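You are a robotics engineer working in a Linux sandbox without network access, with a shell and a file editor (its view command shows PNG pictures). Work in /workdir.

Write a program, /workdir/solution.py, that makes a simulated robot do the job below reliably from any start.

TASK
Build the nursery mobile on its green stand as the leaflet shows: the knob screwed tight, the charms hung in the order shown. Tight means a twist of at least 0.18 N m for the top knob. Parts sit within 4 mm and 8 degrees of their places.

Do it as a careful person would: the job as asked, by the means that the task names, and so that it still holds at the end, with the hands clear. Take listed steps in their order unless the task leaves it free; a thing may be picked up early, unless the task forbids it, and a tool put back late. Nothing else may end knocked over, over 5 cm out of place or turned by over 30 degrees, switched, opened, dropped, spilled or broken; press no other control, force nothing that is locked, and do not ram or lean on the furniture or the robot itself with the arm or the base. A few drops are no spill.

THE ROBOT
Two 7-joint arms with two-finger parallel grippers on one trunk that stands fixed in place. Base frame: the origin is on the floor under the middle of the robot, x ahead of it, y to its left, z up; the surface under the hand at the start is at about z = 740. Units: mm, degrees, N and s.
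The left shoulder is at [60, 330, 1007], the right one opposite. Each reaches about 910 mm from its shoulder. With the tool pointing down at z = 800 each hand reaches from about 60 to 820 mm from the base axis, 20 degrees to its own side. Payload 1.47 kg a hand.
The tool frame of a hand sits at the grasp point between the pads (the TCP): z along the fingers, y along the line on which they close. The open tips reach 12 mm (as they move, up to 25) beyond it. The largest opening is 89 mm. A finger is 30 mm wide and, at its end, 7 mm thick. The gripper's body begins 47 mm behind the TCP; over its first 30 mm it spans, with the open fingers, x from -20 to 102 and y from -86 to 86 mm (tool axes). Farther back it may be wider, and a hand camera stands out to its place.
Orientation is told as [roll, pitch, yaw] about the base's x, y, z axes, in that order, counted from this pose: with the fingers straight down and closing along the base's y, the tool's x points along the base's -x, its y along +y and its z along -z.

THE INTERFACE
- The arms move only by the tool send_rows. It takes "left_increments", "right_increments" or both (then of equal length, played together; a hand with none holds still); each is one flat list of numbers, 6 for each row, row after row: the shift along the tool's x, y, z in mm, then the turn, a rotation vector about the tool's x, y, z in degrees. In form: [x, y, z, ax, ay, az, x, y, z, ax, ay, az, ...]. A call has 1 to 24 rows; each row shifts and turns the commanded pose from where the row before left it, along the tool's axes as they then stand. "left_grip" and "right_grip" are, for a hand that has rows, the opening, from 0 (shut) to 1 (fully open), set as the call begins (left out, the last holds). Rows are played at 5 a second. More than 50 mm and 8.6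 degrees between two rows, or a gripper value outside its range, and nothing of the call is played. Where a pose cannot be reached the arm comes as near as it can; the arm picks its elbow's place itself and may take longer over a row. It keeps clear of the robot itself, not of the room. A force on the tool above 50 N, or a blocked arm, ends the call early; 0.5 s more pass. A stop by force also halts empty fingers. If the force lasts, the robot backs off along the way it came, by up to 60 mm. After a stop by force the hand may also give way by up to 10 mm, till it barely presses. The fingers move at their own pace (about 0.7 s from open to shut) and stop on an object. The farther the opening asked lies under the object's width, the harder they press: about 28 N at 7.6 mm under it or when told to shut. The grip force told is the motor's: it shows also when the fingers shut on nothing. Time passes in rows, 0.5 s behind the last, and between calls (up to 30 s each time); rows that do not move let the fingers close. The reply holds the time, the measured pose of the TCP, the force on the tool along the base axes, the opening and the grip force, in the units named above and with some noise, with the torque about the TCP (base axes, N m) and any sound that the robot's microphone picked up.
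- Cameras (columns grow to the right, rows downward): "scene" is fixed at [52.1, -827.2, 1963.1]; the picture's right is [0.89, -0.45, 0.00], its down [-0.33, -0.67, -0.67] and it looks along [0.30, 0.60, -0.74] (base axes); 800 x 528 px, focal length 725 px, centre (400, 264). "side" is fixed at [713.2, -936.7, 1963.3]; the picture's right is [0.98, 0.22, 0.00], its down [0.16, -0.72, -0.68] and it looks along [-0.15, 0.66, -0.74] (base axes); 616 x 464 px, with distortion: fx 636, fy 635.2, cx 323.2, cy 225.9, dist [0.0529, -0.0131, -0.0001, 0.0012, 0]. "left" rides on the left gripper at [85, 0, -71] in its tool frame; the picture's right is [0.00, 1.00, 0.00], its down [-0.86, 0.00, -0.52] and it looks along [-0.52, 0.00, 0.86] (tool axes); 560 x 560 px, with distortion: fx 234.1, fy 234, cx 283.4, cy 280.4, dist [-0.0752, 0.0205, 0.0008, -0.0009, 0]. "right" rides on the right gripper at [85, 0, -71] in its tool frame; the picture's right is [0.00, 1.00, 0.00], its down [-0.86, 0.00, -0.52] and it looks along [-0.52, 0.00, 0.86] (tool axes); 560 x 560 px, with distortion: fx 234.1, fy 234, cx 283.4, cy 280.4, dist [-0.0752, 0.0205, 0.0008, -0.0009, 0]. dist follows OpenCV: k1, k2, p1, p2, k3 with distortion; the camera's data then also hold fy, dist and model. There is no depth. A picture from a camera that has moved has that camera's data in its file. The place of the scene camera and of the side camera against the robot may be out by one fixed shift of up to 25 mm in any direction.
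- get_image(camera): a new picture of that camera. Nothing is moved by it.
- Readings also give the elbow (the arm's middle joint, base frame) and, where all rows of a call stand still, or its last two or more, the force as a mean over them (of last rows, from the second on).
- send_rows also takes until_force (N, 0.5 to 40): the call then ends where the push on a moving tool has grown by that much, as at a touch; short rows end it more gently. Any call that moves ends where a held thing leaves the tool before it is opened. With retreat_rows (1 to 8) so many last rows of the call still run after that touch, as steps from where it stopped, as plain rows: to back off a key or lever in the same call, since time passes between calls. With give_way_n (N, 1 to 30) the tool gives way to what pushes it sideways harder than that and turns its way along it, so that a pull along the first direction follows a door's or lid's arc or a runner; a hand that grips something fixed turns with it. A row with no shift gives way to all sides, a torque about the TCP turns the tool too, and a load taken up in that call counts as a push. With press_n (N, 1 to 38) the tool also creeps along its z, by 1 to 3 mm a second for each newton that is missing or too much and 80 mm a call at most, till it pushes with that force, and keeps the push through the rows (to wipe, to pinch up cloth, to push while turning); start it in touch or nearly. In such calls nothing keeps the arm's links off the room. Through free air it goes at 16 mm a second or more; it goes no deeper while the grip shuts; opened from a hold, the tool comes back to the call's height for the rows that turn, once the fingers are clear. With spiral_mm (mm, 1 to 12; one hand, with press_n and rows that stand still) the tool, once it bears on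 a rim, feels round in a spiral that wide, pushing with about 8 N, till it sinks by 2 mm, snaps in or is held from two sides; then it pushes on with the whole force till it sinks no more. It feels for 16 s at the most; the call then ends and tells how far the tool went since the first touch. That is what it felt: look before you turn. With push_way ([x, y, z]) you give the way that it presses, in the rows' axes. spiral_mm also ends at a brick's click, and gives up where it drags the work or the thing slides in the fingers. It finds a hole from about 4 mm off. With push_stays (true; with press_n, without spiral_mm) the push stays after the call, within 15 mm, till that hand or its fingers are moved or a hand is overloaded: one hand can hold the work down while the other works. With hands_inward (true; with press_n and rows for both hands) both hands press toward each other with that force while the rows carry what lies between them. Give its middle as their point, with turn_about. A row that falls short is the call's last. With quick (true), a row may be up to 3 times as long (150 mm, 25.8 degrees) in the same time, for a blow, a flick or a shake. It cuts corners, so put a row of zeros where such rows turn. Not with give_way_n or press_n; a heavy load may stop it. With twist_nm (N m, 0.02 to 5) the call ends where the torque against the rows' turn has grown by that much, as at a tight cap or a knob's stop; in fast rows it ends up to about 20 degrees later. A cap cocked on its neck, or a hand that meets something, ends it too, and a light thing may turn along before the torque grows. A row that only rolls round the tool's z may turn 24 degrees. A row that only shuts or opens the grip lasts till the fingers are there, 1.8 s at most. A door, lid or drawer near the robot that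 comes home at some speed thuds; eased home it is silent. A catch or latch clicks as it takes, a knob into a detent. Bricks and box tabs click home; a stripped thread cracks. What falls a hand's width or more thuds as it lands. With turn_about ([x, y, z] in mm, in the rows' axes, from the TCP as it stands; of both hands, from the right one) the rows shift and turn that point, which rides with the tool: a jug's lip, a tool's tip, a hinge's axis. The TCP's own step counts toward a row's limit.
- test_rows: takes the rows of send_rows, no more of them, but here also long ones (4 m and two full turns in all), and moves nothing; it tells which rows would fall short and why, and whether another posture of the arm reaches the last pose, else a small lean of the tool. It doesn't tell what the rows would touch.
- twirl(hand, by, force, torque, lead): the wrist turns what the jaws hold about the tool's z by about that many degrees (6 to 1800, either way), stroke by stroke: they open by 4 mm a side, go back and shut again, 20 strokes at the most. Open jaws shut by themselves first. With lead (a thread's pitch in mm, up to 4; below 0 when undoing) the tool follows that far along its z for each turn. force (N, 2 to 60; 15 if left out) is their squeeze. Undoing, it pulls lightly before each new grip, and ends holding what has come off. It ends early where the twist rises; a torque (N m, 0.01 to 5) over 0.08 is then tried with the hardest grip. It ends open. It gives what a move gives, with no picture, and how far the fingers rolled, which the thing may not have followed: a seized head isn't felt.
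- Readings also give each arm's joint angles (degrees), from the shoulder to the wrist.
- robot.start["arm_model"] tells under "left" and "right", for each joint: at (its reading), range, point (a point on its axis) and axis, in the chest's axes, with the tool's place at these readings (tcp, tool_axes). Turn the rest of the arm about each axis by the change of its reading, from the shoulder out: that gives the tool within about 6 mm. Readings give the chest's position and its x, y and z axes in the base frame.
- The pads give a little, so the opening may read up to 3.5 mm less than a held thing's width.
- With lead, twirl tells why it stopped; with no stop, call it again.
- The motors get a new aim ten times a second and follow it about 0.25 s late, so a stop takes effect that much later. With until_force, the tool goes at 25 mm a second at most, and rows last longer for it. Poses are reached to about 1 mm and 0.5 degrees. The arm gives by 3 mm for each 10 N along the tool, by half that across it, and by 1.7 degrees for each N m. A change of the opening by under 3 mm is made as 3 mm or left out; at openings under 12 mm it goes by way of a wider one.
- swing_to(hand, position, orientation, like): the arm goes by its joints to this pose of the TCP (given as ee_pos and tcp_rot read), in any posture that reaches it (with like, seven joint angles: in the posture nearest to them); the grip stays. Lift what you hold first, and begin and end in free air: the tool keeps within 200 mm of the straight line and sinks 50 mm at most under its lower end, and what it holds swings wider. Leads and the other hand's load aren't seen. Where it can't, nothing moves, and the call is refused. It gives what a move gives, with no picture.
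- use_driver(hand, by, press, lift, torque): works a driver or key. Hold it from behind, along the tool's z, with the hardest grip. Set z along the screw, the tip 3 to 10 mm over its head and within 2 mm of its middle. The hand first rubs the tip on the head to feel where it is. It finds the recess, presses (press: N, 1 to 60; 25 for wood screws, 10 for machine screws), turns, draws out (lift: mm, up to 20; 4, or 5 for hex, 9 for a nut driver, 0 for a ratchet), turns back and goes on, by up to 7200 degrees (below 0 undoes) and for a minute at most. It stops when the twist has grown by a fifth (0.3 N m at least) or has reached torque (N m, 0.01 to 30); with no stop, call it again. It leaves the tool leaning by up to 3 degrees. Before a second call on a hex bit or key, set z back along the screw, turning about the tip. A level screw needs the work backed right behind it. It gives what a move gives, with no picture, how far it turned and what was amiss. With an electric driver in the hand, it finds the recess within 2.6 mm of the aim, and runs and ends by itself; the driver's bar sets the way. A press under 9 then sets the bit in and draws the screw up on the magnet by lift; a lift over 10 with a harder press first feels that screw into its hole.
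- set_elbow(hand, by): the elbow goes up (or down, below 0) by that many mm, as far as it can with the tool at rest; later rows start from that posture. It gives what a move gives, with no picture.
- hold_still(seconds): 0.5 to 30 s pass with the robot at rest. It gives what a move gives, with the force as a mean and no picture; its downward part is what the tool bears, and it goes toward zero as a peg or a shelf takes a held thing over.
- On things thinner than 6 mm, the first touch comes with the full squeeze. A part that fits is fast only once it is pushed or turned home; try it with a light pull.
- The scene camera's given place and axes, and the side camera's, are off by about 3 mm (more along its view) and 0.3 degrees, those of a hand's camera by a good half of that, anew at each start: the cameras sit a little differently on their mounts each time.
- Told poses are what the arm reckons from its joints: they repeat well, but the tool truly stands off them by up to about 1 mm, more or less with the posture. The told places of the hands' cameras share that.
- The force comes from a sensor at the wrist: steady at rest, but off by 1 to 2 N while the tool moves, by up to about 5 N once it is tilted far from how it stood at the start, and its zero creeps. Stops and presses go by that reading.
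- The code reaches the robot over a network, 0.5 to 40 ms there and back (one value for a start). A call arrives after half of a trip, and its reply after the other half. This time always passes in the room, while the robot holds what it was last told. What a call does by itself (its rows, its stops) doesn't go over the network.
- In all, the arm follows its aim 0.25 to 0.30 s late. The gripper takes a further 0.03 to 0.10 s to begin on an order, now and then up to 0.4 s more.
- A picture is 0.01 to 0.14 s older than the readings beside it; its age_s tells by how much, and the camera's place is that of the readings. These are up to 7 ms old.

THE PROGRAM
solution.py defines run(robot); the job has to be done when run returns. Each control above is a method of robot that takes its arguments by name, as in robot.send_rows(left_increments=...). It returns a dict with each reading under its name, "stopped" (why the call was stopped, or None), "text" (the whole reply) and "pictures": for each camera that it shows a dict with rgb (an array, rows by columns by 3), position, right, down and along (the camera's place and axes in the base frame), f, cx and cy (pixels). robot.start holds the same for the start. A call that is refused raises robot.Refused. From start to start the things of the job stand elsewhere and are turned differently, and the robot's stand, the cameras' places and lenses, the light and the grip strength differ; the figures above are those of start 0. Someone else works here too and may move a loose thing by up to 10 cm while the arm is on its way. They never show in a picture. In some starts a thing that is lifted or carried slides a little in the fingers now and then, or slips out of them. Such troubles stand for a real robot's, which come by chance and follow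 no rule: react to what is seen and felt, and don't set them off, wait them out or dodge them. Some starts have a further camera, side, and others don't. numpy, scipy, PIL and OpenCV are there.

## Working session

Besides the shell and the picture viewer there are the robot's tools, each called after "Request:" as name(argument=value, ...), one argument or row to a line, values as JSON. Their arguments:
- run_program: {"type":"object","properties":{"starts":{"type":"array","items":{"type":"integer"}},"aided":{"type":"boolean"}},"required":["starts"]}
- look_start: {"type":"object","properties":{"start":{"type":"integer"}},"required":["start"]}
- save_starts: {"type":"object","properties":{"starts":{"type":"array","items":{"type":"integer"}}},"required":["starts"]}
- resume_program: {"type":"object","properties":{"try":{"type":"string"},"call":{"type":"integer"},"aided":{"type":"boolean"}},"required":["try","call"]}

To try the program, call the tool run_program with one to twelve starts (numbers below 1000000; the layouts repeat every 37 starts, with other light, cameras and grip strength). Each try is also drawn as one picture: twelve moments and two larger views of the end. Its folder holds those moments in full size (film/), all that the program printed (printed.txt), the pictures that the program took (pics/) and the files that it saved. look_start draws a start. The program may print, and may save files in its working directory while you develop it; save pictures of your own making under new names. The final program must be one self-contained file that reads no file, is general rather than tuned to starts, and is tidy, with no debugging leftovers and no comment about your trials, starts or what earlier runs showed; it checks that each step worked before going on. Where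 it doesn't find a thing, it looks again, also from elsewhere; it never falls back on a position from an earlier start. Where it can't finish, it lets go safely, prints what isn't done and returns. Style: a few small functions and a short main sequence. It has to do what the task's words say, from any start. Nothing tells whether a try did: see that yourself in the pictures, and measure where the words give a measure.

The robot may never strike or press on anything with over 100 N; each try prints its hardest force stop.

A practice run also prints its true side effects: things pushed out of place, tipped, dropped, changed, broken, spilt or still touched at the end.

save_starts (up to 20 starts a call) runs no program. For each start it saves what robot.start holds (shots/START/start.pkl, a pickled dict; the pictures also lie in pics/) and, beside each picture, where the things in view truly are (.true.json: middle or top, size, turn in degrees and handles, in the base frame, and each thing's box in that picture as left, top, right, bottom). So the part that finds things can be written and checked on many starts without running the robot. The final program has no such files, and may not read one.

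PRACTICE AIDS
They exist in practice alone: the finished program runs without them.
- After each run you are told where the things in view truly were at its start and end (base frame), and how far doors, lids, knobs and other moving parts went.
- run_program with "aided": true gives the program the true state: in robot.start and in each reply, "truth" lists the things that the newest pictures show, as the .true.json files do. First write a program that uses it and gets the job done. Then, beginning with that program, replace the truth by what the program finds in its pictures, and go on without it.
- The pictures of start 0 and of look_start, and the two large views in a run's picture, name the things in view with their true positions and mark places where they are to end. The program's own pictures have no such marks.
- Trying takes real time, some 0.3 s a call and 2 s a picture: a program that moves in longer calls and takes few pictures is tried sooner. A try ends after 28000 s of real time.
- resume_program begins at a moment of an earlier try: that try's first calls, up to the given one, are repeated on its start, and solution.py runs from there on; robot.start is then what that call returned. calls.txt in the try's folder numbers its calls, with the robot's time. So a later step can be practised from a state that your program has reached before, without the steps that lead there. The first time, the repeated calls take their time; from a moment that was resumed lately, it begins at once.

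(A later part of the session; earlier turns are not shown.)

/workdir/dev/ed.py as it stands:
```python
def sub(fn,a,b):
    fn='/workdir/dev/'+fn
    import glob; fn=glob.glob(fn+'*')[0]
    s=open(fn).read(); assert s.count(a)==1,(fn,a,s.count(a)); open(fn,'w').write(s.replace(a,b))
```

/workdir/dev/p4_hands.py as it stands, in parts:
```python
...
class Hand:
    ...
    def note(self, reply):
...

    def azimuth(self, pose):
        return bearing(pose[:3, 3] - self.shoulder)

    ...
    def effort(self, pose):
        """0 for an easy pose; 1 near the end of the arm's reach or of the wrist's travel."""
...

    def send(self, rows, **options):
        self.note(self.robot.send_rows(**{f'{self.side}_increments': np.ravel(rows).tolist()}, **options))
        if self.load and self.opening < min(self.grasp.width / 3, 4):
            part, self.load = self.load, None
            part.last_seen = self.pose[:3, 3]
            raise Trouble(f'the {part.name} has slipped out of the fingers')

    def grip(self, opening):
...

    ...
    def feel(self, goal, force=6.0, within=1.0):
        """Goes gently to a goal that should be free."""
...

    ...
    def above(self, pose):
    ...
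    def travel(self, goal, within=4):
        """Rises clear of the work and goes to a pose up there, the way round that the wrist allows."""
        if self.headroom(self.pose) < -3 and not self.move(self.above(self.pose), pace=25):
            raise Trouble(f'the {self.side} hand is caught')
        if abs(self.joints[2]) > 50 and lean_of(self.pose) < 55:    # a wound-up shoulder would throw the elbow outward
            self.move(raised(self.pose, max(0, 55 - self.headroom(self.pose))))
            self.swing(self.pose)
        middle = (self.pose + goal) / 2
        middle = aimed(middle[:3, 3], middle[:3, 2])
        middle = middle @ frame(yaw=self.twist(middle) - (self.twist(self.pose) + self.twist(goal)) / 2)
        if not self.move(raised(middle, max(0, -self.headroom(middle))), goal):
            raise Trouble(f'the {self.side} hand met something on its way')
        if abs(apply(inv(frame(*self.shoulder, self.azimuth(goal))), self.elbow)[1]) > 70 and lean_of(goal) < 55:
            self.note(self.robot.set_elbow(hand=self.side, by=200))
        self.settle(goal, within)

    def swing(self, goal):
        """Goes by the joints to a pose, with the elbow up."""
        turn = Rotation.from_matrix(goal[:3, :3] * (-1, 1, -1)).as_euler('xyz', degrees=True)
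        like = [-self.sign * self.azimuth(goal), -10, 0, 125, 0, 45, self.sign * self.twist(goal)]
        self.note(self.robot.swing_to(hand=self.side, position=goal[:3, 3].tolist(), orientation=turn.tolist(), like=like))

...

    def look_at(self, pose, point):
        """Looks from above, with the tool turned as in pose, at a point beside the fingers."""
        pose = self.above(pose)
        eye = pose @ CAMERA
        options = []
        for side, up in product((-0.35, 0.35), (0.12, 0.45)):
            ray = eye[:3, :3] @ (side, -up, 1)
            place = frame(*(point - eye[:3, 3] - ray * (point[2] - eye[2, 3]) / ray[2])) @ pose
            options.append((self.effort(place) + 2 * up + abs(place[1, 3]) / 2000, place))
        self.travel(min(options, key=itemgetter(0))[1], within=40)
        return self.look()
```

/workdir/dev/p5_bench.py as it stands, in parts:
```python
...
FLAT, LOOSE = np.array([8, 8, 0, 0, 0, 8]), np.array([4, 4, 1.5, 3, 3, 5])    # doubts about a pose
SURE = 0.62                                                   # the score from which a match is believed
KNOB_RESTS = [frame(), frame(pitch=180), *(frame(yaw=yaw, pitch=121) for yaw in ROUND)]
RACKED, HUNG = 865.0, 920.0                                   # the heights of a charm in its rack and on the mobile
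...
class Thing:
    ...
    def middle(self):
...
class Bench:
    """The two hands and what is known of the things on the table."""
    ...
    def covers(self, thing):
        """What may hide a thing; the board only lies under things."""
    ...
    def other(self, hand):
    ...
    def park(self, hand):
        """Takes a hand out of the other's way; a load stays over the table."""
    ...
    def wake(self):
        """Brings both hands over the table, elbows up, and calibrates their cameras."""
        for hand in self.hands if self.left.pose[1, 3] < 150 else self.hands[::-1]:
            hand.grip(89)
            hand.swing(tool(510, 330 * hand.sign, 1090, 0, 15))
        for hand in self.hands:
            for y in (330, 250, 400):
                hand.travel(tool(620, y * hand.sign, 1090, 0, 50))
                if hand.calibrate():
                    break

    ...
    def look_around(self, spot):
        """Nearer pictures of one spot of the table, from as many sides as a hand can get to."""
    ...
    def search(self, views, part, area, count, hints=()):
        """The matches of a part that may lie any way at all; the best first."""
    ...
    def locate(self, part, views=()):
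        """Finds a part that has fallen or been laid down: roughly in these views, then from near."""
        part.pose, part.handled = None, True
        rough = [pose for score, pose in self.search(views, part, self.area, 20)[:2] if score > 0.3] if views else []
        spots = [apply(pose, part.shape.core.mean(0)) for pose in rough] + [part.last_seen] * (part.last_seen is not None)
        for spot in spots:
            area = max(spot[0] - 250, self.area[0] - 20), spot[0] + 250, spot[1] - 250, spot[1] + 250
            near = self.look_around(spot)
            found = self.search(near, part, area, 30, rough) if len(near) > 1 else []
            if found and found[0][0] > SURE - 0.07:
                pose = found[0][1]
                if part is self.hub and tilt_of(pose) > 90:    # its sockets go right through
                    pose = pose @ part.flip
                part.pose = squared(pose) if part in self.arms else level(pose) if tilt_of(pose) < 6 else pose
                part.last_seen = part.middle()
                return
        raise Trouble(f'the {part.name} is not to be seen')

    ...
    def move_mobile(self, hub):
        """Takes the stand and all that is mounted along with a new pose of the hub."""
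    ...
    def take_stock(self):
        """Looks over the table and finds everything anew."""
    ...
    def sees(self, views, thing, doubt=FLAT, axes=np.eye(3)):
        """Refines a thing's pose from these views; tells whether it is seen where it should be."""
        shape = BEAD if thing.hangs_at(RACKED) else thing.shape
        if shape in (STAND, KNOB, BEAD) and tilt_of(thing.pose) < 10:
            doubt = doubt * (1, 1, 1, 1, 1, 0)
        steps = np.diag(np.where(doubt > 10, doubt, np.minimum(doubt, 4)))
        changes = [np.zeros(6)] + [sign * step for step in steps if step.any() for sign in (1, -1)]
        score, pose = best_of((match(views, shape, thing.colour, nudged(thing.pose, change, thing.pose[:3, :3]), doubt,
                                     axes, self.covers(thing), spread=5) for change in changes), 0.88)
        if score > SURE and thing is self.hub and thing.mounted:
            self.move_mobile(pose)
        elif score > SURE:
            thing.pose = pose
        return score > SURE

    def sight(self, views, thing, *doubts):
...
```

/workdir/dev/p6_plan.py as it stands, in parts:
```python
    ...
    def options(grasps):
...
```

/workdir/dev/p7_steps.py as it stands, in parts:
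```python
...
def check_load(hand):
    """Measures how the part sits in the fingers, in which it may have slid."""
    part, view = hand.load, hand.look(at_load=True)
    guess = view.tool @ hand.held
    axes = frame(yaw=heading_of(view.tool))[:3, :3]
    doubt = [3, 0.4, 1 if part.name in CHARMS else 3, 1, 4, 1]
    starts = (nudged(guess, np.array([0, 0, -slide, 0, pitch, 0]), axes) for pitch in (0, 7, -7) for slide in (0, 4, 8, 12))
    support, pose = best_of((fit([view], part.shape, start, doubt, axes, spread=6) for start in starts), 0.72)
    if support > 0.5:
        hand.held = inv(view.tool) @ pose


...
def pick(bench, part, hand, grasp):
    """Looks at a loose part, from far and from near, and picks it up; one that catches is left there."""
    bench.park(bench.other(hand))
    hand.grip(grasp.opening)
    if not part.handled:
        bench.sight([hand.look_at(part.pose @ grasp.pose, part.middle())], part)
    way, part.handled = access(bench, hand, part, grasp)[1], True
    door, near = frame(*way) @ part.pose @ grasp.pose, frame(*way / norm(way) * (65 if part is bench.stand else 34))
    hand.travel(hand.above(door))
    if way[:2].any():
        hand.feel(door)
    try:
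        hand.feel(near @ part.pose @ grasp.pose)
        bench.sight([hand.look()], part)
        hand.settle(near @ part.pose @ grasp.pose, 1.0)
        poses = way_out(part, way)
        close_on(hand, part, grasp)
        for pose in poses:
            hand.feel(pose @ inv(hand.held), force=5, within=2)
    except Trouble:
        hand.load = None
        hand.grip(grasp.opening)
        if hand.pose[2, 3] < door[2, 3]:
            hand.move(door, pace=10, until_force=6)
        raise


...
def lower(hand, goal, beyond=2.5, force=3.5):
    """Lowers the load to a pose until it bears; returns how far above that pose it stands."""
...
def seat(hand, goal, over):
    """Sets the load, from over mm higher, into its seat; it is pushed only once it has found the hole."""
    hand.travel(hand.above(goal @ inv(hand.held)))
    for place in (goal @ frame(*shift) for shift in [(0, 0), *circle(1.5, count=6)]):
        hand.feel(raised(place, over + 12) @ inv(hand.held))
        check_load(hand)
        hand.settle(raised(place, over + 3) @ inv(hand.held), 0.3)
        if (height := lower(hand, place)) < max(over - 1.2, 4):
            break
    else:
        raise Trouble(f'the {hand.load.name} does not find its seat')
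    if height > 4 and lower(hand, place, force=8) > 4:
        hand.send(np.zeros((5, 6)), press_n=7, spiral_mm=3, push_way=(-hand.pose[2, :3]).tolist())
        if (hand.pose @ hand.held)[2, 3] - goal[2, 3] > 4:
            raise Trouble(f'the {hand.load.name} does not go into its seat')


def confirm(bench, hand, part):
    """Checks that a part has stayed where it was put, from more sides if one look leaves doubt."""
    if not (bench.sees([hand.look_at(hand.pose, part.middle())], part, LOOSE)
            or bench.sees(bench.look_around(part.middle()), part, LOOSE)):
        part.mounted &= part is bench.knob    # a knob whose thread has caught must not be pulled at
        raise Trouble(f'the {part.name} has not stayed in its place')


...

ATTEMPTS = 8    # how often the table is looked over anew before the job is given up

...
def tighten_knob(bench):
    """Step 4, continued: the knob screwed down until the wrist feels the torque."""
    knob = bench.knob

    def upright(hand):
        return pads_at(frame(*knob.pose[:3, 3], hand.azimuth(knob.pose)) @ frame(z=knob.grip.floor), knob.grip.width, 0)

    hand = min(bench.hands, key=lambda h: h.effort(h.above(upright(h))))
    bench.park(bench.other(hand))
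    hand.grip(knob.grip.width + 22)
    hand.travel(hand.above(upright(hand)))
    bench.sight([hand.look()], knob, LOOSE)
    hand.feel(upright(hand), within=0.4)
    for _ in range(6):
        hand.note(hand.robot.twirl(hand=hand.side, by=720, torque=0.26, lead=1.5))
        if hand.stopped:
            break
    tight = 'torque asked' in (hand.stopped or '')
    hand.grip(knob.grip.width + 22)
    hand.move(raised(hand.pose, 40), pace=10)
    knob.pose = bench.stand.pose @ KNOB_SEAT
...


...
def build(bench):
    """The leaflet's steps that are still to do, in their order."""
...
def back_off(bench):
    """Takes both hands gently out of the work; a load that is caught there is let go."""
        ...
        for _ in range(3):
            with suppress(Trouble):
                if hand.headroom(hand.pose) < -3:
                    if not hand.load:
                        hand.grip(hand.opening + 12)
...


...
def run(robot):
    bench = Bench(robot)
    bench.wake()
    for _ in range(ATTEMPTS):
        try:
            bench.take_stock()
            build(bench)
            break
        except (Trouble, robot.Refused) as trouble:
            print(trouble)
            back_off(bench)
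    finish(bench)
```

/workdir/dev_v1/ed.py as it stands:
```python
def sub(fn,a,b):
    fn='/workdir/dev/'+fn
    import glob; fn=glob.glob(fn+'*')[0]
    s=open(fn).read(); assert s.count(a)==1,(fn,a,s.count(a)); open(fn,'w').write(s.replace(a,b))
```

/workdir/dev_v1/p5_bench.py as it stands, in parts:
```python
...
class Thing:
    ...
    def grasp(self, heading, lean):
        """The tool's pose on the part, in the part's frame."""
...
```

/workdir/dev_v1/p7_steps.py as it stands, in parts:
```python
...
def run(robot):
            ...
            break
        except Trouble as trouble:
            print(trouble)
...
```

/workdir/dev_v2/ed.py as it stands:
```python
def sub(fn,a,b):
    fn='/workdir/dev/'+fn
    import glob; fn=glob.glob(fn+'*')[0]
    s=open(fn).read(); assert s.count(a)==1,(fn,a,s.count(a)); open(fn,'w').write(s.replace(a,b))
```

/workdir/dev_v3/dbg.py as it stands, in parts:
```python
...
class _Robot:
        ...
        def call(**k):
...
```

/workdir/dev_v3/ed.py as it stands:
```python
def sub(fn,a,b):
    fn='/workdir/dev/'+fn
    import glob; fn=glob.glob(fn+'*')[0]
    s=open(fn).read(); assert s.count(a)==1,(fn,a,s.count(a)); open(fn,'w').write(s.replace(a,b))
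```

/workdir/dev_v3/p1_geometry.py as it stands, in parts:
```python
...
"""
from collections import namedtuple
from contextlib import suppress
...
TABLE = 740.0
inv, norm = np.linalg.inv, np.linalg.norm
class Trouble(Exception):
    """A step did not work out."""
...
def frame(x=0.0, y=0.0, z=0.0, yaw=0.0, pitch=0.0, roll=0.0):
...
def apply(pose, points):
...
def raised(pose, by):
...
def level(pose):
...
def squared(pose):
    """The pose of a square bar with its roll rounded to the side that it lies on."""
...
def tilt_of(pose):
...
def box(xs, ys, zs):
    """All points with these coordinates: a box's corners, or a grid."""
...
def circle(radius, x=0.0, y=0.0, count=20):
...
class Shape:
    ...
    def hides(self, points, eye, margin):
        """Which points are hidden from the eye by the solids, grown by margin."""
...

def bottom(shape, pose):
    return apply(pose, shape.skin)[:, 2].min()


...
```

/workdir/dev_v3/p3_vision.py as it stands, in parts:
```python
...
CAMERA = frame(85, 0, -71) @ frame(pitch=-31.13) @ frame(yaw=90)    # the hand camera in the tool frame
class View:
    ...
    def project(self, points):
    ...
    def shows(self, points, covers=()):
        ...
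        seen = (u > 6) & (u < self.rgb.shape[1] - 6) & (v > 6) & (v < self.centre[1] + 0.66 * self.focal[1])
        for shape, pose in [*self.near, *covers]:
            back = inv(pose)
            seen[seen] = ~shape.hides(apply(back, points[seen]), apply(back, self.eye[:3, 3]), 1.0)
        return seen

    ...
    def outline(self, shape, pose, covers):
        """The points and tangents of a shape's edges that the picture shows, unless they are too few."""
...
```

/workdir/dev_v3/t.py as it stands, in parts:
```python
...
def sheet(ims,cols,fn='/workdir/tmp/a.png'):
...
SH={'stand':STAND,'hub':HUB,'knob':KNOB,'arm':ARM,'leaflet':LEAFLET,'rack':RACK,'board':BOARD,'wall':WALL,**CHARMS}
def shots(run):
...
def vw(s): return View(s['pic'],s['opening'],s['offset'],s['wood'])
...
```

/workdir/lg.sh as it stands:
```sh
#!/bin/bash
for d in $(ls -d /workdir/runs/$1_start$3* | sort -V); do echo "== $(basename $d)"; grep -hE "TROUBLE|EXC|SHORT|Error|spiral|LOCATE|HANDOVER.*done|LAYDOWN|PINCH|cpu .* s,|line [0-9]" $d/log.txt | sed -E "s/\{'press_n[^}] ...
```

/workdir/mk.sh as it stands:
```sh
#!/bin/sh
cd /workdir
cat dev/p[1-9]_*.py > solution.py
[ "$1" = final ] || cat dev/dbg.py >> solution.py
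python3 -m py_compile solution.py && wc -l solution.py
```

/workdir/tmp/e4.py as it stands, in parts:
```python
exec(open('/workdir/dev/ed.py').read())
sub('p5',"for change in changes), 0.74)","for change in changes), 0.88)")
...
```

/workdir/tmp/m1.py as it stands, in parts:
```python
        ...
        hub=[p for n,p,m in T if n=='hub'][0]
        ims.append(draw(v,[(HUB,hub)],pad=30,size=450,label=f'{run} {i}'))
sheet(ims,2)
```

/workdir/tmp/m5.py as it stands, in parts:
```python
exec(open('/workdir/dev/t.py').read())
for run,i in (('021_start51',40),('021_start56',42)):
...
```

```bash
cd /workdir && sed -n '/ c[2-9][0-9] \| c1[0-9][0-9] /p' runs/022_start58/log.txt | grep -v "set_elbow\|stock" | sed -E 's/ +/ /g; s/stopped in row/row/' | cut -c1-190 | head -48; grep "knob" runs/022_start6[034]/log.txt | grep refit | sed -E 's/ +/ /g' | cut -c1-150 | head -20
```

```text
 28.9 c22 site [530. 60. 740. 17.1] cost 0.9 front 405.0
 28.9 c22 plan stand [580.8 29.6 740. 1. -0. -0. ] left proper lean 0 twist 1 cpu 0.1
 52.4 c25 refit #8 stand score 0.94 [580.5 29.3 740. 1. -0. -0. ] d [-0.3 -0.3 -0. 0. -0. -0. ]
 55.9 c28 refit #9 stand score 0.05 [578.6 28.1 740. 1. -0. -0. ] d [-1.9 -1.3 -0. -0. 0. -0. ]
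 55.9 c28 TROUBLE #9 ('the stand is not where it should be',) ['fetch', 'take', 'pick', 'sight'] last match 0.04
 81.2 c46 site [498.7 86.9 740. 18. ] cost 1.2 front 405.0
 81.2 c46 plan hub [639.2 222.8 740. 63.3 -0. 0. ] left proper lean 0 twist 74 cpu 0.1
 100.5 c49 refit #16 hub score 0.90 [639.7 222.5 740. 63.1 -0. -0. ] d [-0.1 -0.5 0. -0.2 0. -0. ]
 111.3 c53 refit #17 hub score 0.97 [639. 221.6 740. 63.3 0. -0. ] d [-1.1 0.1 0. 0.1 0. -0. ]
 121.4 c63 grip left w 56.0 of 56 at [638.4 221.6 767.1 63.3 0. 180. ] exact
 130.6 c67 refit #18 stand score 0.90 [499.3 87.8 740. 18. -0. -0. ] d [ 0.8 0.7 0. 0. -0. -0. ]
 134.0 c71 load #19 hub w 56.0 sup 0.92 d [ 0.5 0. -2.9 0.3 4.3 -0. ]
 141.1 c76 send_rows left {'until_force': 3.5} [498.3 90.9 930.7] F [2.0, -4.0, -2.0] w 56.0 J [ 8 6 20 118 1 54 -45] row 18 (left hand): the force on the tool changed by as much as was aske
 141.1 c76 lower 10.8
 142.7 c77 send_rows left {'until_force': 8} [498.2 91. 929.1] F [1.0, -1.9, -1.1] w 56.0 J [ 8 6 20 118 2 53 -46] row 5 (left hand): the force on the tool changed by as much as was asked; t
 142.7 c77 lower 9.2
 159.8 c78 send_rows left {'press_n': 7, 'spiral_mm': 3, 'push_way': [-0.08193850863004093, 0.0017394595017282844, 0.9966358688528757]} [497.1 94.8 924. ] F [-0.2, -1.8, 5.8] w 56.0 J [ 7 6 
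 159.8 c78 TROUBLE #19 ('the hub does not go into its seat',) ['build', 'fit_hub', 'seat'] last match 0.90
 185.2 c95 site [498.2 91.3 740. 18.4] cost 1.2 front 405.0
 196.5 c97 refit #26 stand score 0.90 [498. 90. 740. 18.4 -0. -0. ] d [-0.6 -1.2 0. -0. -0. -0. ]
 200.3 c99 send_rows left {'until_force': 6.0} [497.2 92.8 974.8] F [-0.2, 0.1, 0.0] w 56.0 J [ -7 3 35 114 1 60 -45] row 3 (left hand): the force on the tool changed by as much as was asked
 200.3 c99 TROUBLE #26 ('the left hand met something on its way',) ['build', 'fit_hub', 'seat', 'feel'] last match 0.90
 221.3 c114 swing_to left [ 621.4 69.8 1089.8] F [-0.1, -0.7, -0.6] w 56.0 J [ 62 1 -33 114 -50 28 66] 
 225.7 c117 site [498.4 91.3 740. 18.4] cost 1.2 front 405.0
 236.9 c119 swing_to left [ 539.1 419.6 1100.8] F [0.1, -0.1, -0.8] w 56.0 J [ -5 2 -6 93 0 85 -10] 
 239.4 c121 refit #33 stand score 0.89 [498.2 90.5 740. 18.4 -0. -0. ] d [-0.5 -0.7 0. -0. -0. -0. ]
 242.0 c123 send_rows left {'until_force': 6.0} [496.5 94.5 979.9] F [-0.5, -0.2, -0.5] w 56.0 J [ 11 2 16 113 3 62 -46] row 3 (left hand): the force on the tool changed by as much as was as
 242.0 c123 TROUBLE #33 ('the left hand met something on its way',) ['build', 'fit_hub', 'seat', 'feel'] last match 0.89
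 263.2 c139 site [498.4 90.9 740. 18.4] cost 1.2 front 405.0
 274.3 c141 refit #40 stand score 0.89 [498. 90.4 740. 18.4 -0. -0. ] d [-0.6 -0.4 0. -0. -0. -0. ]
 277.0 c143 send_rows left {'until_force': 6.0} [496.8 94.2 979.9] F [0.1, -0.2, -0.6] w 56.0 J [ -3 3 31 113 2 62 -45] row 3 (left hand): the force on the tool changed by as much as was ask
 277.0 c143 TROUBLE #40 ('the left hand met something on its way',) ['build', 'fit_hub', 'seat', 'feel'] last match 0.89
 296.9 c158 swing_to left [ 618.9 68.9 1089.4] F [-0.2, -0.7, -1.2] w 56.0 J [ -4 1 33 114 -51 28 66] 
 301.2 c161 site [498.3 91. 740. 18.4] cost 1.2 front 405.0
 311.9 c163 refit #47 stand score 0.91 [498. 91. 740. 18.4 -0. -0. ] d [-0.3 0.1 0. -0. -0. -0. ]
 315.7 c165 send_rows left {'until_force': 6.0} [496.7 94.3 974.2] F [0.2, -0.2, -0.1] w 56.0 J [ 5 3 23 114 2 61 -46] row 3 (left hand): the force on the tool changed by as much as was aske
 315.7 c165 TROUBLE #47 ('the left hand met something on its way',) ['build', 'fit_hub', 'seat', 'feel'] last match 0.91
 338.0 c181 site [498.5 91.3 740. 18.4] cost 1.2 front 405.0
 350.3 c183 refit #54 stand score 0.91 [498.2 90.6 740. 18.4 -0. -0. ] d [-0.4 -0.5 0. 0. -0. -0. ]
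 355.1 c188 load #55 hub w 56.0 sup 0.95 d [ -1.7 0. -12.9 -0.1 6.3 -0. ]
 363.1 c193 send_rows left {'until_force': 3.5} [495.8 97.4 952.9] F [0.2, -0.5, -0.7] w 56.0 J [-11 0 36 121 9 51 -52] row 14 (left hand): the force on the tool changed by as much as was as
 363.1 c193 lower 20.5
 366.1 c194 lower 0.3
 370.9 c199 refit #56 hub score 0.94 [498.5 91.5 890.4 18.3 -0.2 0.2] d [ 0.5 0.2 0.4 -0.1 -0.2 0.2]
 370.9 c199 plan arm [580.6 301. 770. 3. -0. -0. ] left proper lean 0 twist 6 cpu 0.1
runs/022_start60/log.txt: 57.0 c25 refit #8 knob score 0.72 [703.4 -34.5 740. 0.1 -0. -0. ] d [ 0.5 0.3 0. -0. -0. -0. ]
runs/022_start60/log.txt: 67.3 c28 refit #9 knob score 0.58 [702.8 -35.5 740. 0.1 0. -0. ] d [-0.7 -1. 0. 0. 0. -0. ]
runs/022_start60/log.txt: 153.3 c56 refit #18 knob score 0.69 [703.5 -35.2 741.9 -0.7 0. -0. ] d [ 0.3 -1.2 0. 0. 0. -0. ]
runs/022_start60/log.txt: 459.8 c247 refit #48 knob score 0.76 [473.1 174.3 738.3 8.4 0. -0. ] d [-1.2 0.3 0. 0. 0. -0. ]
runs/022_start60/log.txt: 493.8 c272 refit #51 knob score 0.85 [538.6 -56. 928.2 -78.8 -0.1 -0. ] d [-0.8 -0.3 0.9 -0. -0.1 0.1]
runs/022_start60/log.txt: 497.9 c275 refit #52 knob score 0.82 [539.5 -56.4 928.1 -78.8 -0. -0.2] d [ 0.5 0.8 -0.1 0. 0.1 -0.2]
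runs/022_start60/log.txt: 653.8 c287 refit #53 knob score 0.92 [539.8 -56. 921. 10.5 0.2 0.2] d [1.2 0. 1. 0. 0.2 0.2]
runs/022_start63/log.txt: 310.0 c199 refit #37 knob score 0.00 [487. 258.9 740. 0.5 -0. 0. ] d [-0. 0. 0. -0. 0. 0.]
runs/022_start63/log.txt: 346.6 c217 refit #44 knob score 0.00 [487.1 258.8 740. 0.6 -0. 0. ] d [ 0. 0. 0. -0. 0. -0.]
runs/022_start63/log.txt: 380.4 c235 refit #51 knob score 0.00 [486.9 258.6 740. 0.5 0. 0. ] d [0. 0. 0. 0. 0. 0.]
runs/022_start63/log.txt: 414.4 c253 refit #58 knob score 0.00 [486.6 259.2 740. 2. 0. 0. ] d [0. 0. 0. 0. 0. 0.]
runs/022_start63/log.txt: 453.7 c274 refit #65 knob score 0.00 [487.2 258.9 740. 0.8 0. 0. ] d [-0. 0. 0. -0. 0. -0.]
runs/022_start63/log.txt: 491.3 c292 refit #72 knob score 0.00 [487. 258.7 740. 0.5 0. 0. ] d [0. 0. 0. 0. 0. 0.]
runs/022_start63/log.txt: 529.4 c310 refit #79 knob score 0.00 [486.7 258.8 740. 0.1 0. 0. ] d [ 0. 0. 0. 0. 0. -0.]
runs/022_start63/log.txt: 568.9 c330 refit #86 knob score 0.00 [486.9 259.2 740. 0.3 0. 0. ] d [ 0. 0. -0. -0. 0. 0.]
runs/022_start64/log.txt: 284.6 c181 refit #33 knob score 0.73 [419.4 338.3 740. -0.1 0. 0. ] d [ 1.2 0.6 0. -0. 0. 0. ]
runs/022_start64/log.txt: 295.7 c185 refit #34 knob score 0.00 [419.5 338.3 740. -0.1 0. 0. ] d [ 0.1 -0. 0. -0. 0. 0. ]
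runs/022_start64/log.txt: 367.5 c218 refit #45 knob score 0.78 [440.9 419. 738.4 -1.3 0. -0. ] d [-1.3 0.3 0. -0. 0. -0. ]
runs/022_start64/log.txt: 403.3 c243 refit #48 knob score 0.89 [ 481.9 79.3 927.4 -100.9 0.2 -0.1] d [ 0.2 -0.4 -0.1 -0. 0. -0.4]
runs/022_start64/log.txt: 406.9 c246 refit #49 knob score 0.77 [ 482.1 79.4 928.5 -100.9 0.1 -0.3] d [-0.1 0.2 1.1 -0. -0.1 -0.2]
```

```bash
cd /workdir && cat > tmp/m6.py <<'E'
exec(open('/workdir/dev/t.py').read())
ims=[]
for run,ids in (('022_start63',(37,44)),('022_start60',(9,)),('022_start64',(34,)),('021_start55',(9,)),('022_start61',(10,)),('022_start58',(9,)),('022_start58',(19,26))):
    S=shots(run)
    for i in ids:
        v=vw(S[i]); T=S[i]['things']
        name='stand' if run[-2:] in('61','58') else 'knob'
        p=[p for n,p,m in T if n==name][0]
        im=(v.rgb*255).astype(np.uint8).copy()
        pts,_=SH[name].outline(apply(inv(p),v.eye[:3,3]))
        for q in v.project(apply(p,pts)).astype(int): cv2.circle(im,tuple(q),1,(255,0,0),-1)
        im=cv2.resize(im[:480],None,fx=.66,fy=.66,interpolation=cv2.INTER_AREA); cv2.putText(im,f'{run} {i}',(2,12),0,.45,(255,255,0),1)
        ims.append(im)
sheet(ims,3)
E
python3 tmp/m6.py
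```

```text
(no output)
```

View /workdir/tmp/a.png

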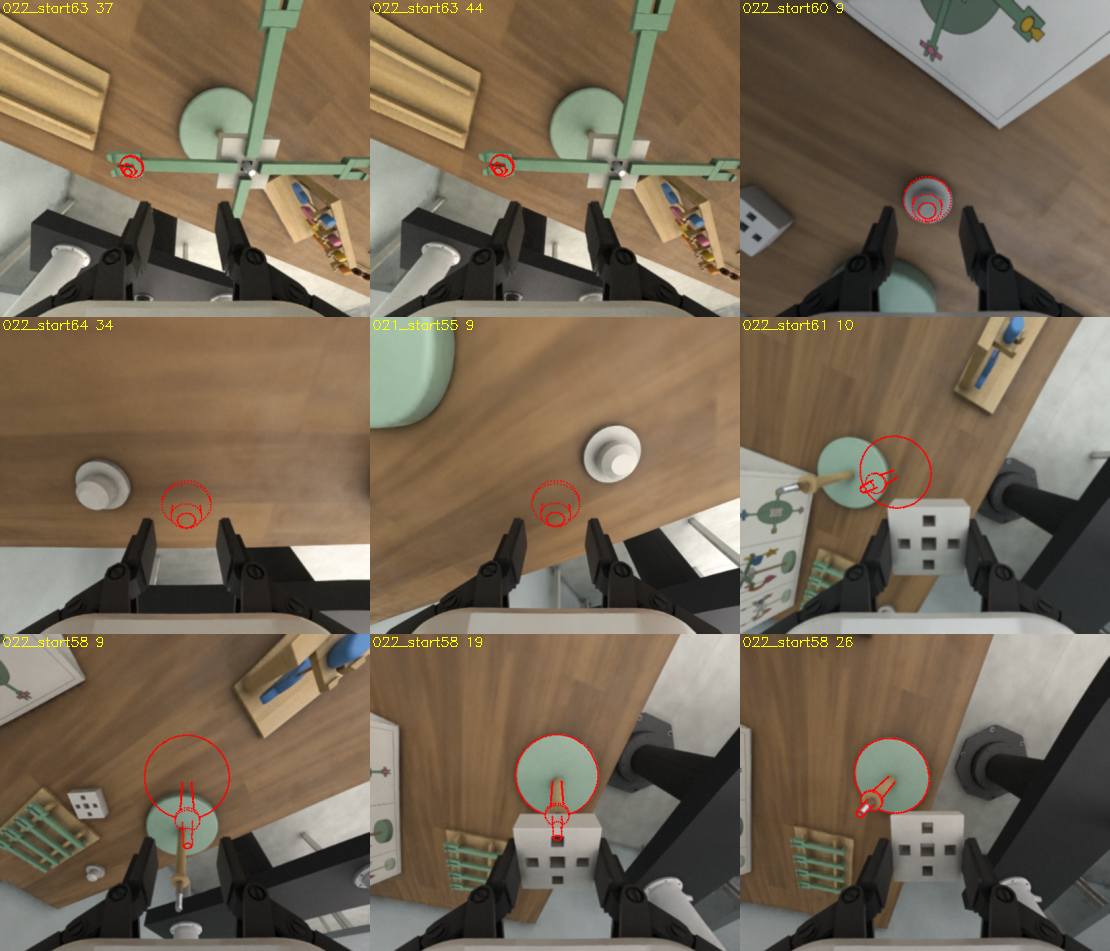

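```bash
cd /workdir && cat > tmp/m7.py <<'E'
import glob,re,sys
for name in ('hub','knob'):
  for f in sorted(glob.glob('/workdir/runs/0[12]*/log.txt')):
    if int(f.split('/')[3][:3])<14: continue
    L=open(f).read().split('\n')
    for i,l in enumerate(L):
        if re.search(r'load #\d+ '+name,l):
            out=[]
            for x in L[i+1:i+9]:
                if 'lower' in x: out.append(x.split('lower')[1].strip())
                if 'spiral' in x: out.append('spiral')
                if 'refit' in x or 'load' in x: break
            d=[float(x) for x in re.search(r'd \[(.*)\]',l)[1].split()]
            if len(out)>1 or max(map(abs,d))>2: print(name,f.split('/')[3],re.search(r'#\d+',l)[0],l.split('sup')[1][:5],d,out)
E
python3 tmp/m7.py
```

```text
hub 014_start10 #25  0.91 [0.0, -0.4, -3.3, 0.5, 0.1, -0.1] ['14.6', '-0.0']
hub 014_start15 #15  0.97 [0.1, 0.0, -4.6, -0.1, 0.2, 0.0] ['20.1', '0.0']
hub 014_start16 #15  0.96 [-0.2, -0.3, 0.2, -0.1, 0.1, 0.3] ['20.7', '0.4']
hub 014_start18 #15  0.95 [-0.1, -0.0, -4.4, -0.2, 1.2, 0.1] ['20.7', '0.7']
hub 014_start19 #11  1.00 [-0.1, 0.1, 0.3, -0.0, -0.1, 0.2] ['20.6', '20.2', 'spiral']
hub 014_start9 #11  0.99 [-0.1, -0.0, 0.5, -0.2, 0.2, 0.3] ['12.3', '0.5']
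hub 016_start1 #15  0.98 [0.4, 0.2, 1.3, -0.2, 0.5, 0.5] ['20.6', '0.8']
hub 016_start2 #15  0.96 [0.6, 0.0, 0.5, -0.0, -0.0, -0.1] ['19.8', '0.4']
hub 016_start6 #11  0.97 [-0.1, -0.2, 0.4, -0.0, -0.0, 0.2] ['20.8', '0.4']
hub 017_start46 #11  0.99 [-0.0, 0.2, -6.8, -0.1, -0.1, 0.5] ['-0.2']
hub 018_start38 #15  0.99 [0.1, -0.0, 0.3, 0.3, -0.1, 0.1] ['19.7', '-0.0']
hub 018_start39 #15  0.94 [-0.0, 0.0, 0.3, -0.1, 0.1, -0.3] ['19.7', '-0.1']
hub 018_start41 #15  0.96 [0.2, 0.0, 0.5, -0.3, -0.2, -0.0] ['19.8', '0.4']
hub 021_start51 #15  0.95 [0.1, -0.1, 0.2, -0.2, 0.5, -0.3] ['20.5', '0.5']
hub 021_start55 #27  0.99 [0.3, -0.0, 0.8, -0.4, 0.7, 0.2] ['21.5', '21.5', 'spiral']
hub 021_start56 #11  0.99 [-0.0, -1.2, 0.6, -0.7, -0.3, 0.0] ['20.3', '0.5']
hub 022_start58 #19  0.92 [0.5, 0.0, -2.9, 0.3, 4.3, -0.0] ['10.8', '9.2', 'spiral']
hub 022_start58 #55  0.95 [-1.7, 0.0, -12.9, -0.1, 6.3, -0.0] ['20.5', '0.3']
knob 014_start10 #50  0.82 [1.0, 0.0, -7.4, 0.0, -0.9, 0.1] ['0.2']
```

```bash
cd /workdir && cat > tmp/e5.py <<'E'
exec(open('/workdir/dev/ed.py').read())
sub('p1',"from collections import namedtuple","from collections import Counter, namedtuple")
sub('p4','''    def look_at(self, pose, point):
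        """Looks from above, with the tool turned as in pose, at a point beside the fingers."""
        pose = self.above(pose)
        eye = pose @ CAMERA
''','''    def look_at(self, pose, point, covers=()):
        """Looks from above, with the tool turned as in pose, past the fingers and the covers at a point."""
        pose = self.above(pose)
        eye, patch = pose @ CAMERA, point + box((-20, 0, 20), (-20, 0, 20), [0])
''')
sub('p4','''            options.append((self.effort(place) + 2 * up + abs(place[1, 3]) / 2000, place))
''','''            hidden = covered(patch, (place @ CAMERA)[:3, 3], covers).mean()
            options.append((self.effort(place) + 2 * up + 4 * hidden + abs(place[1, 3]) / 2000, place))
''')
sub('p1','''def bottom(shape, pose):''','''def covered(points, eye, covers):
    """Which points are hidden from the eye by any of the (shape, pose) pairs."""
    hidden = np.zeros(len(points), bool)
    for shape, pose in covers:
        back = inv(pose)
        hidden[~hidden] = shape.hides(apply(back, points[~hidden]), apply(back, eye), 1.0)
    return hidden


def bottom(shape, pose):''')
sub('p3','''        for shape, pose in [*self.near, *covers]:
            back = inv(pose)
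            seen[seen] = ~shape.hides(apply(back, points[seen]), apply(back, self.eye[:3, 3]), 1.0)
''','''        seen[seen] = ~covered(points[seen], self.eye[:3, 3], [*self.near, *covers])
''')
sub('p5','''SURE = 0.62                                                   # the score from which a match is believed
''','''SURE, LIKELY = 0.62, 0.5                                      # the scores that make a match, anywhere and where expected
''')
sub('p5','''        if score > SURE and thing is self.hub and thing.mounted:
            self.move_mobile(pose)
        elif score > SURE:
            thing.pose = pose
        return score > SURE
''','''        if score > LIKELY and thing is self.hub and thing.mounted:
            self.move_mobile(pose)
        elif score > LIKELY:
            thing.pose = pose
        return score > LIKELY

    def spots(self, hand, pose, thing, doubt):
        """Looks for a thing where it should be, from more sides if one look leaves doubt."""
        return (self.sees([hand.look_at(pose, thing.middle(), self.covers(thing))], thing, doubt)
                or self.sees(self.look_around(thing.middle()), thing, doubt))
''')
sub('p5','''                part.pose = squared(pose) if part in self.arms else level(pose) if tilt_of(pose) < 6 else pose
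''','''                pose = squared(pose) if part in self.arms else level(pose) if tilt_of(pose) < 6 else pose
                sunk = TABLE - bottom(part.shape, pose)
                part.pose = raised(pose, sunk) if sunk > -3 else pose
''')
sub('p5',"found[0][0] > SURE - 0.07","found[0][0] > LIKELY + 0.05")
sub('p7','''    bench.park(bench.other(hand))
    hand.grip(grasp.opening)
    if not part.handled:
        bench.sight([hand.look_at(part.pose @ grasp.pose, part.middle())], part)
''','''    bench.park(bench.other(hand))
    hand.grip(grasp.opening)
    if not part.handled and not bench.spots(hand, part.pose @ grasp.pose, part, FLAT):
        raise Trouble(f'the {part.name} is not where it was')
    bench.park(bench.other(hand))
''')
sub('p7','''    """Checks that a part has stayed where it was put, from more sides if one look leaves doubt."""
    if not (bench.sees([hand.look_at(hand.pose, part.middle())], part, LOOSE)
            or bench.sees(bench.look_around(part.middle()), part, LOOSE)):
''','''    """Checks that a part has stayed where it was put."""
    if not bench.spots(hand, hand.pose, part, LOOSE):
''')
sub('p7','''    hand.travel(hand.above(goal @ inv(hand.held)))
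    for place in (goal @ frame(*shift) for shift in [(0, 0), *circle(1.5, count=6)]):
        hand.feel(raised(place, over + 12) @ inv(hand.held))
        check_load(hand)
''','''    hand.travel(hand.above(goal @ inv(hand.held)))
    check_load(hand)
    for place in (goal @ frame(*shift) for shift in [(0, 0), *circle(1.5, count=6)]):
        hand.feel(raised(place, over + 12) @ inv(hand.held))
        check_load(hand)
''')
sub('p7','''    if height > 4 and lower(hand, place, force=8) > 4:
        hand.send(np.zeros((5, 6)), press_n=7, spiral_mm=3, push_way=(-hand.pose[2, :3]).tolist())
        if (hand.pose @ hand.held)[2, 3] - goal[2, 3] > 4:
''','''    if height > 4 and lower(hand, place, force=8) > max(over / 4, 4):
        hand.send(np.zeros((5, 6)), press_n=7, spiral_mm=3, push_way=(-hand.pose[2, :3]).tolist())
        if (hand.pose @ hand.held)[2, 3] - goal[2, 3] > max(over / 3, 4):
''')
sub('p7',"for slide in (0, 4, 8, 12))","for slide in (0, 4, 8, 12, 16))")
sub('p7',"for start in starts), 0.72)","for start in starts), 0.85)")
sub('p7',"ATTEMPTS = 8    # how often the table is looked over anew before the job is given up","ATTEMPTS = 7    # how often the table is looked over anew, with no further part mounted, before the job is given up")
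sub('p7','''    bench = Bench(robot)
    bench.wake()
    for _ in range(ATTEMPTS):
        try:
            bench.take_stock()
            build(bench)
            break
        except (Trouble, robot.Refused) as trouble:
            print(trouble)
            back_off(bench)
''','''    bench, failures = Bench(robot), Counter()
    while ATTEMPTS not in failures.values():
        try:
            bench.wake()
            bench.take_stock()
            build(bench)
            break
        except (Trouble, robot.Refused) as trouble:
            print(trouble)
            failures[sum(part.mounted for part in bench.parts)] += 1
            back_off(bench)
''')
sub('p5','''        """Brings both hands over the table, elbows up, and calibrates their cameras."""
''','''        """Brings both hands over the table, elbows up, and calibrates their cameras, unless that is done."""
        if all(hand.wood is not None for hand in self.hands):
            return
''')
E
python3 tmp/e5.py; grep -h "load #" runs/02*/log.txt | awk '{for(i=1;i<=NF;i++) if($i=="sup") print $5, int($(i+1)*20)/20}' | sort | uniq -c | awk '{printf "%s %s:%s; ", $2,$3,$1}'
```

```text
arm 0.75:4; arm 0.8:15; arm 0.85:11; arm 0.9:22; arm 0.95:12; cloud 0.7:3; cloud 0.75:3; cloud 0.8:1; cloud 0.85:1; cloud 0.9:3; cloud 1:1; heart 0.65:1; heart 0.8:5; heart 0.85:5; heart 0.9:1; hub 0.9:3; hub 0.95:14; knob 0.8:2; knob 0.85:6; knob 0.9:4; moon 0.6:1; moon 0.65:1; moon 0.7:1; moon 0.75:3; moon 0.8:3; moon 0.85:1; moon 1:2; stand 0.9:1; stand 0.95:9; star 0.65:1; star 0.7:1; star 0.75:2; star 0.8:4; star 0.85:3; star 1:1; 
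```

```bash
cd /workdir && cat > tmp/e6.py <<'E'
exec(open('/workdir/dev/ed.py').read())
sub('p4','''    def azimuth(self, pose):''','''    def call(self, control, **arguments):
        try:
            self.note(control(**arguments))
        except self.robot.Refused as refusal:
            raise Trouble(f'the {self.side} arm refuses: {refusal}') from refusal

    def azimuth(self, pose):''')
sub('p4',"self.note(self.robot.send_rows(**{f'{self.side}_increments': np.ravel(rows).tolist()}, **options))","self.call(self.robot.send_rows, **{f'{self.side}_increments': np.ravel(rows).tolist()}, **options)")
sub('p4',"self.note(self.robot.set_elbow(hand=self.side, by=200))","self.call(self.robot.set_elbow, hand=self.side, by=200)")
sub('p4',"self.note(self.robot.swing_to(hand=self.side, position=goal[:3, 3].tolist(), orientation=turn.tolist(), like=like))","self.call(self.robot.swing_to, hand=self.side, position=goal[:3, 3].tolist(), orientation=turn.tolist(), like=like)")
sub('p4','''            self.swing(self.pose)
''','''            with suppress(Trouble):
                self.swing(self.pose)
''')
sub('p7',"hand.note(hand.robot.twirl(hand=hand.side, by=720, torque=0.26, lead=1.5))","hand.call(hand.robot.twirl, hand=hand.side, by=720, torque=0.26, lead=1.5)")
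sub('p7',"except (Trouble, robot.Refused) as trouble:","except Trouble as trouble:")
E
python3 tmp/e6.py; ./mk.sh
```

```text
1671 solution.py
```

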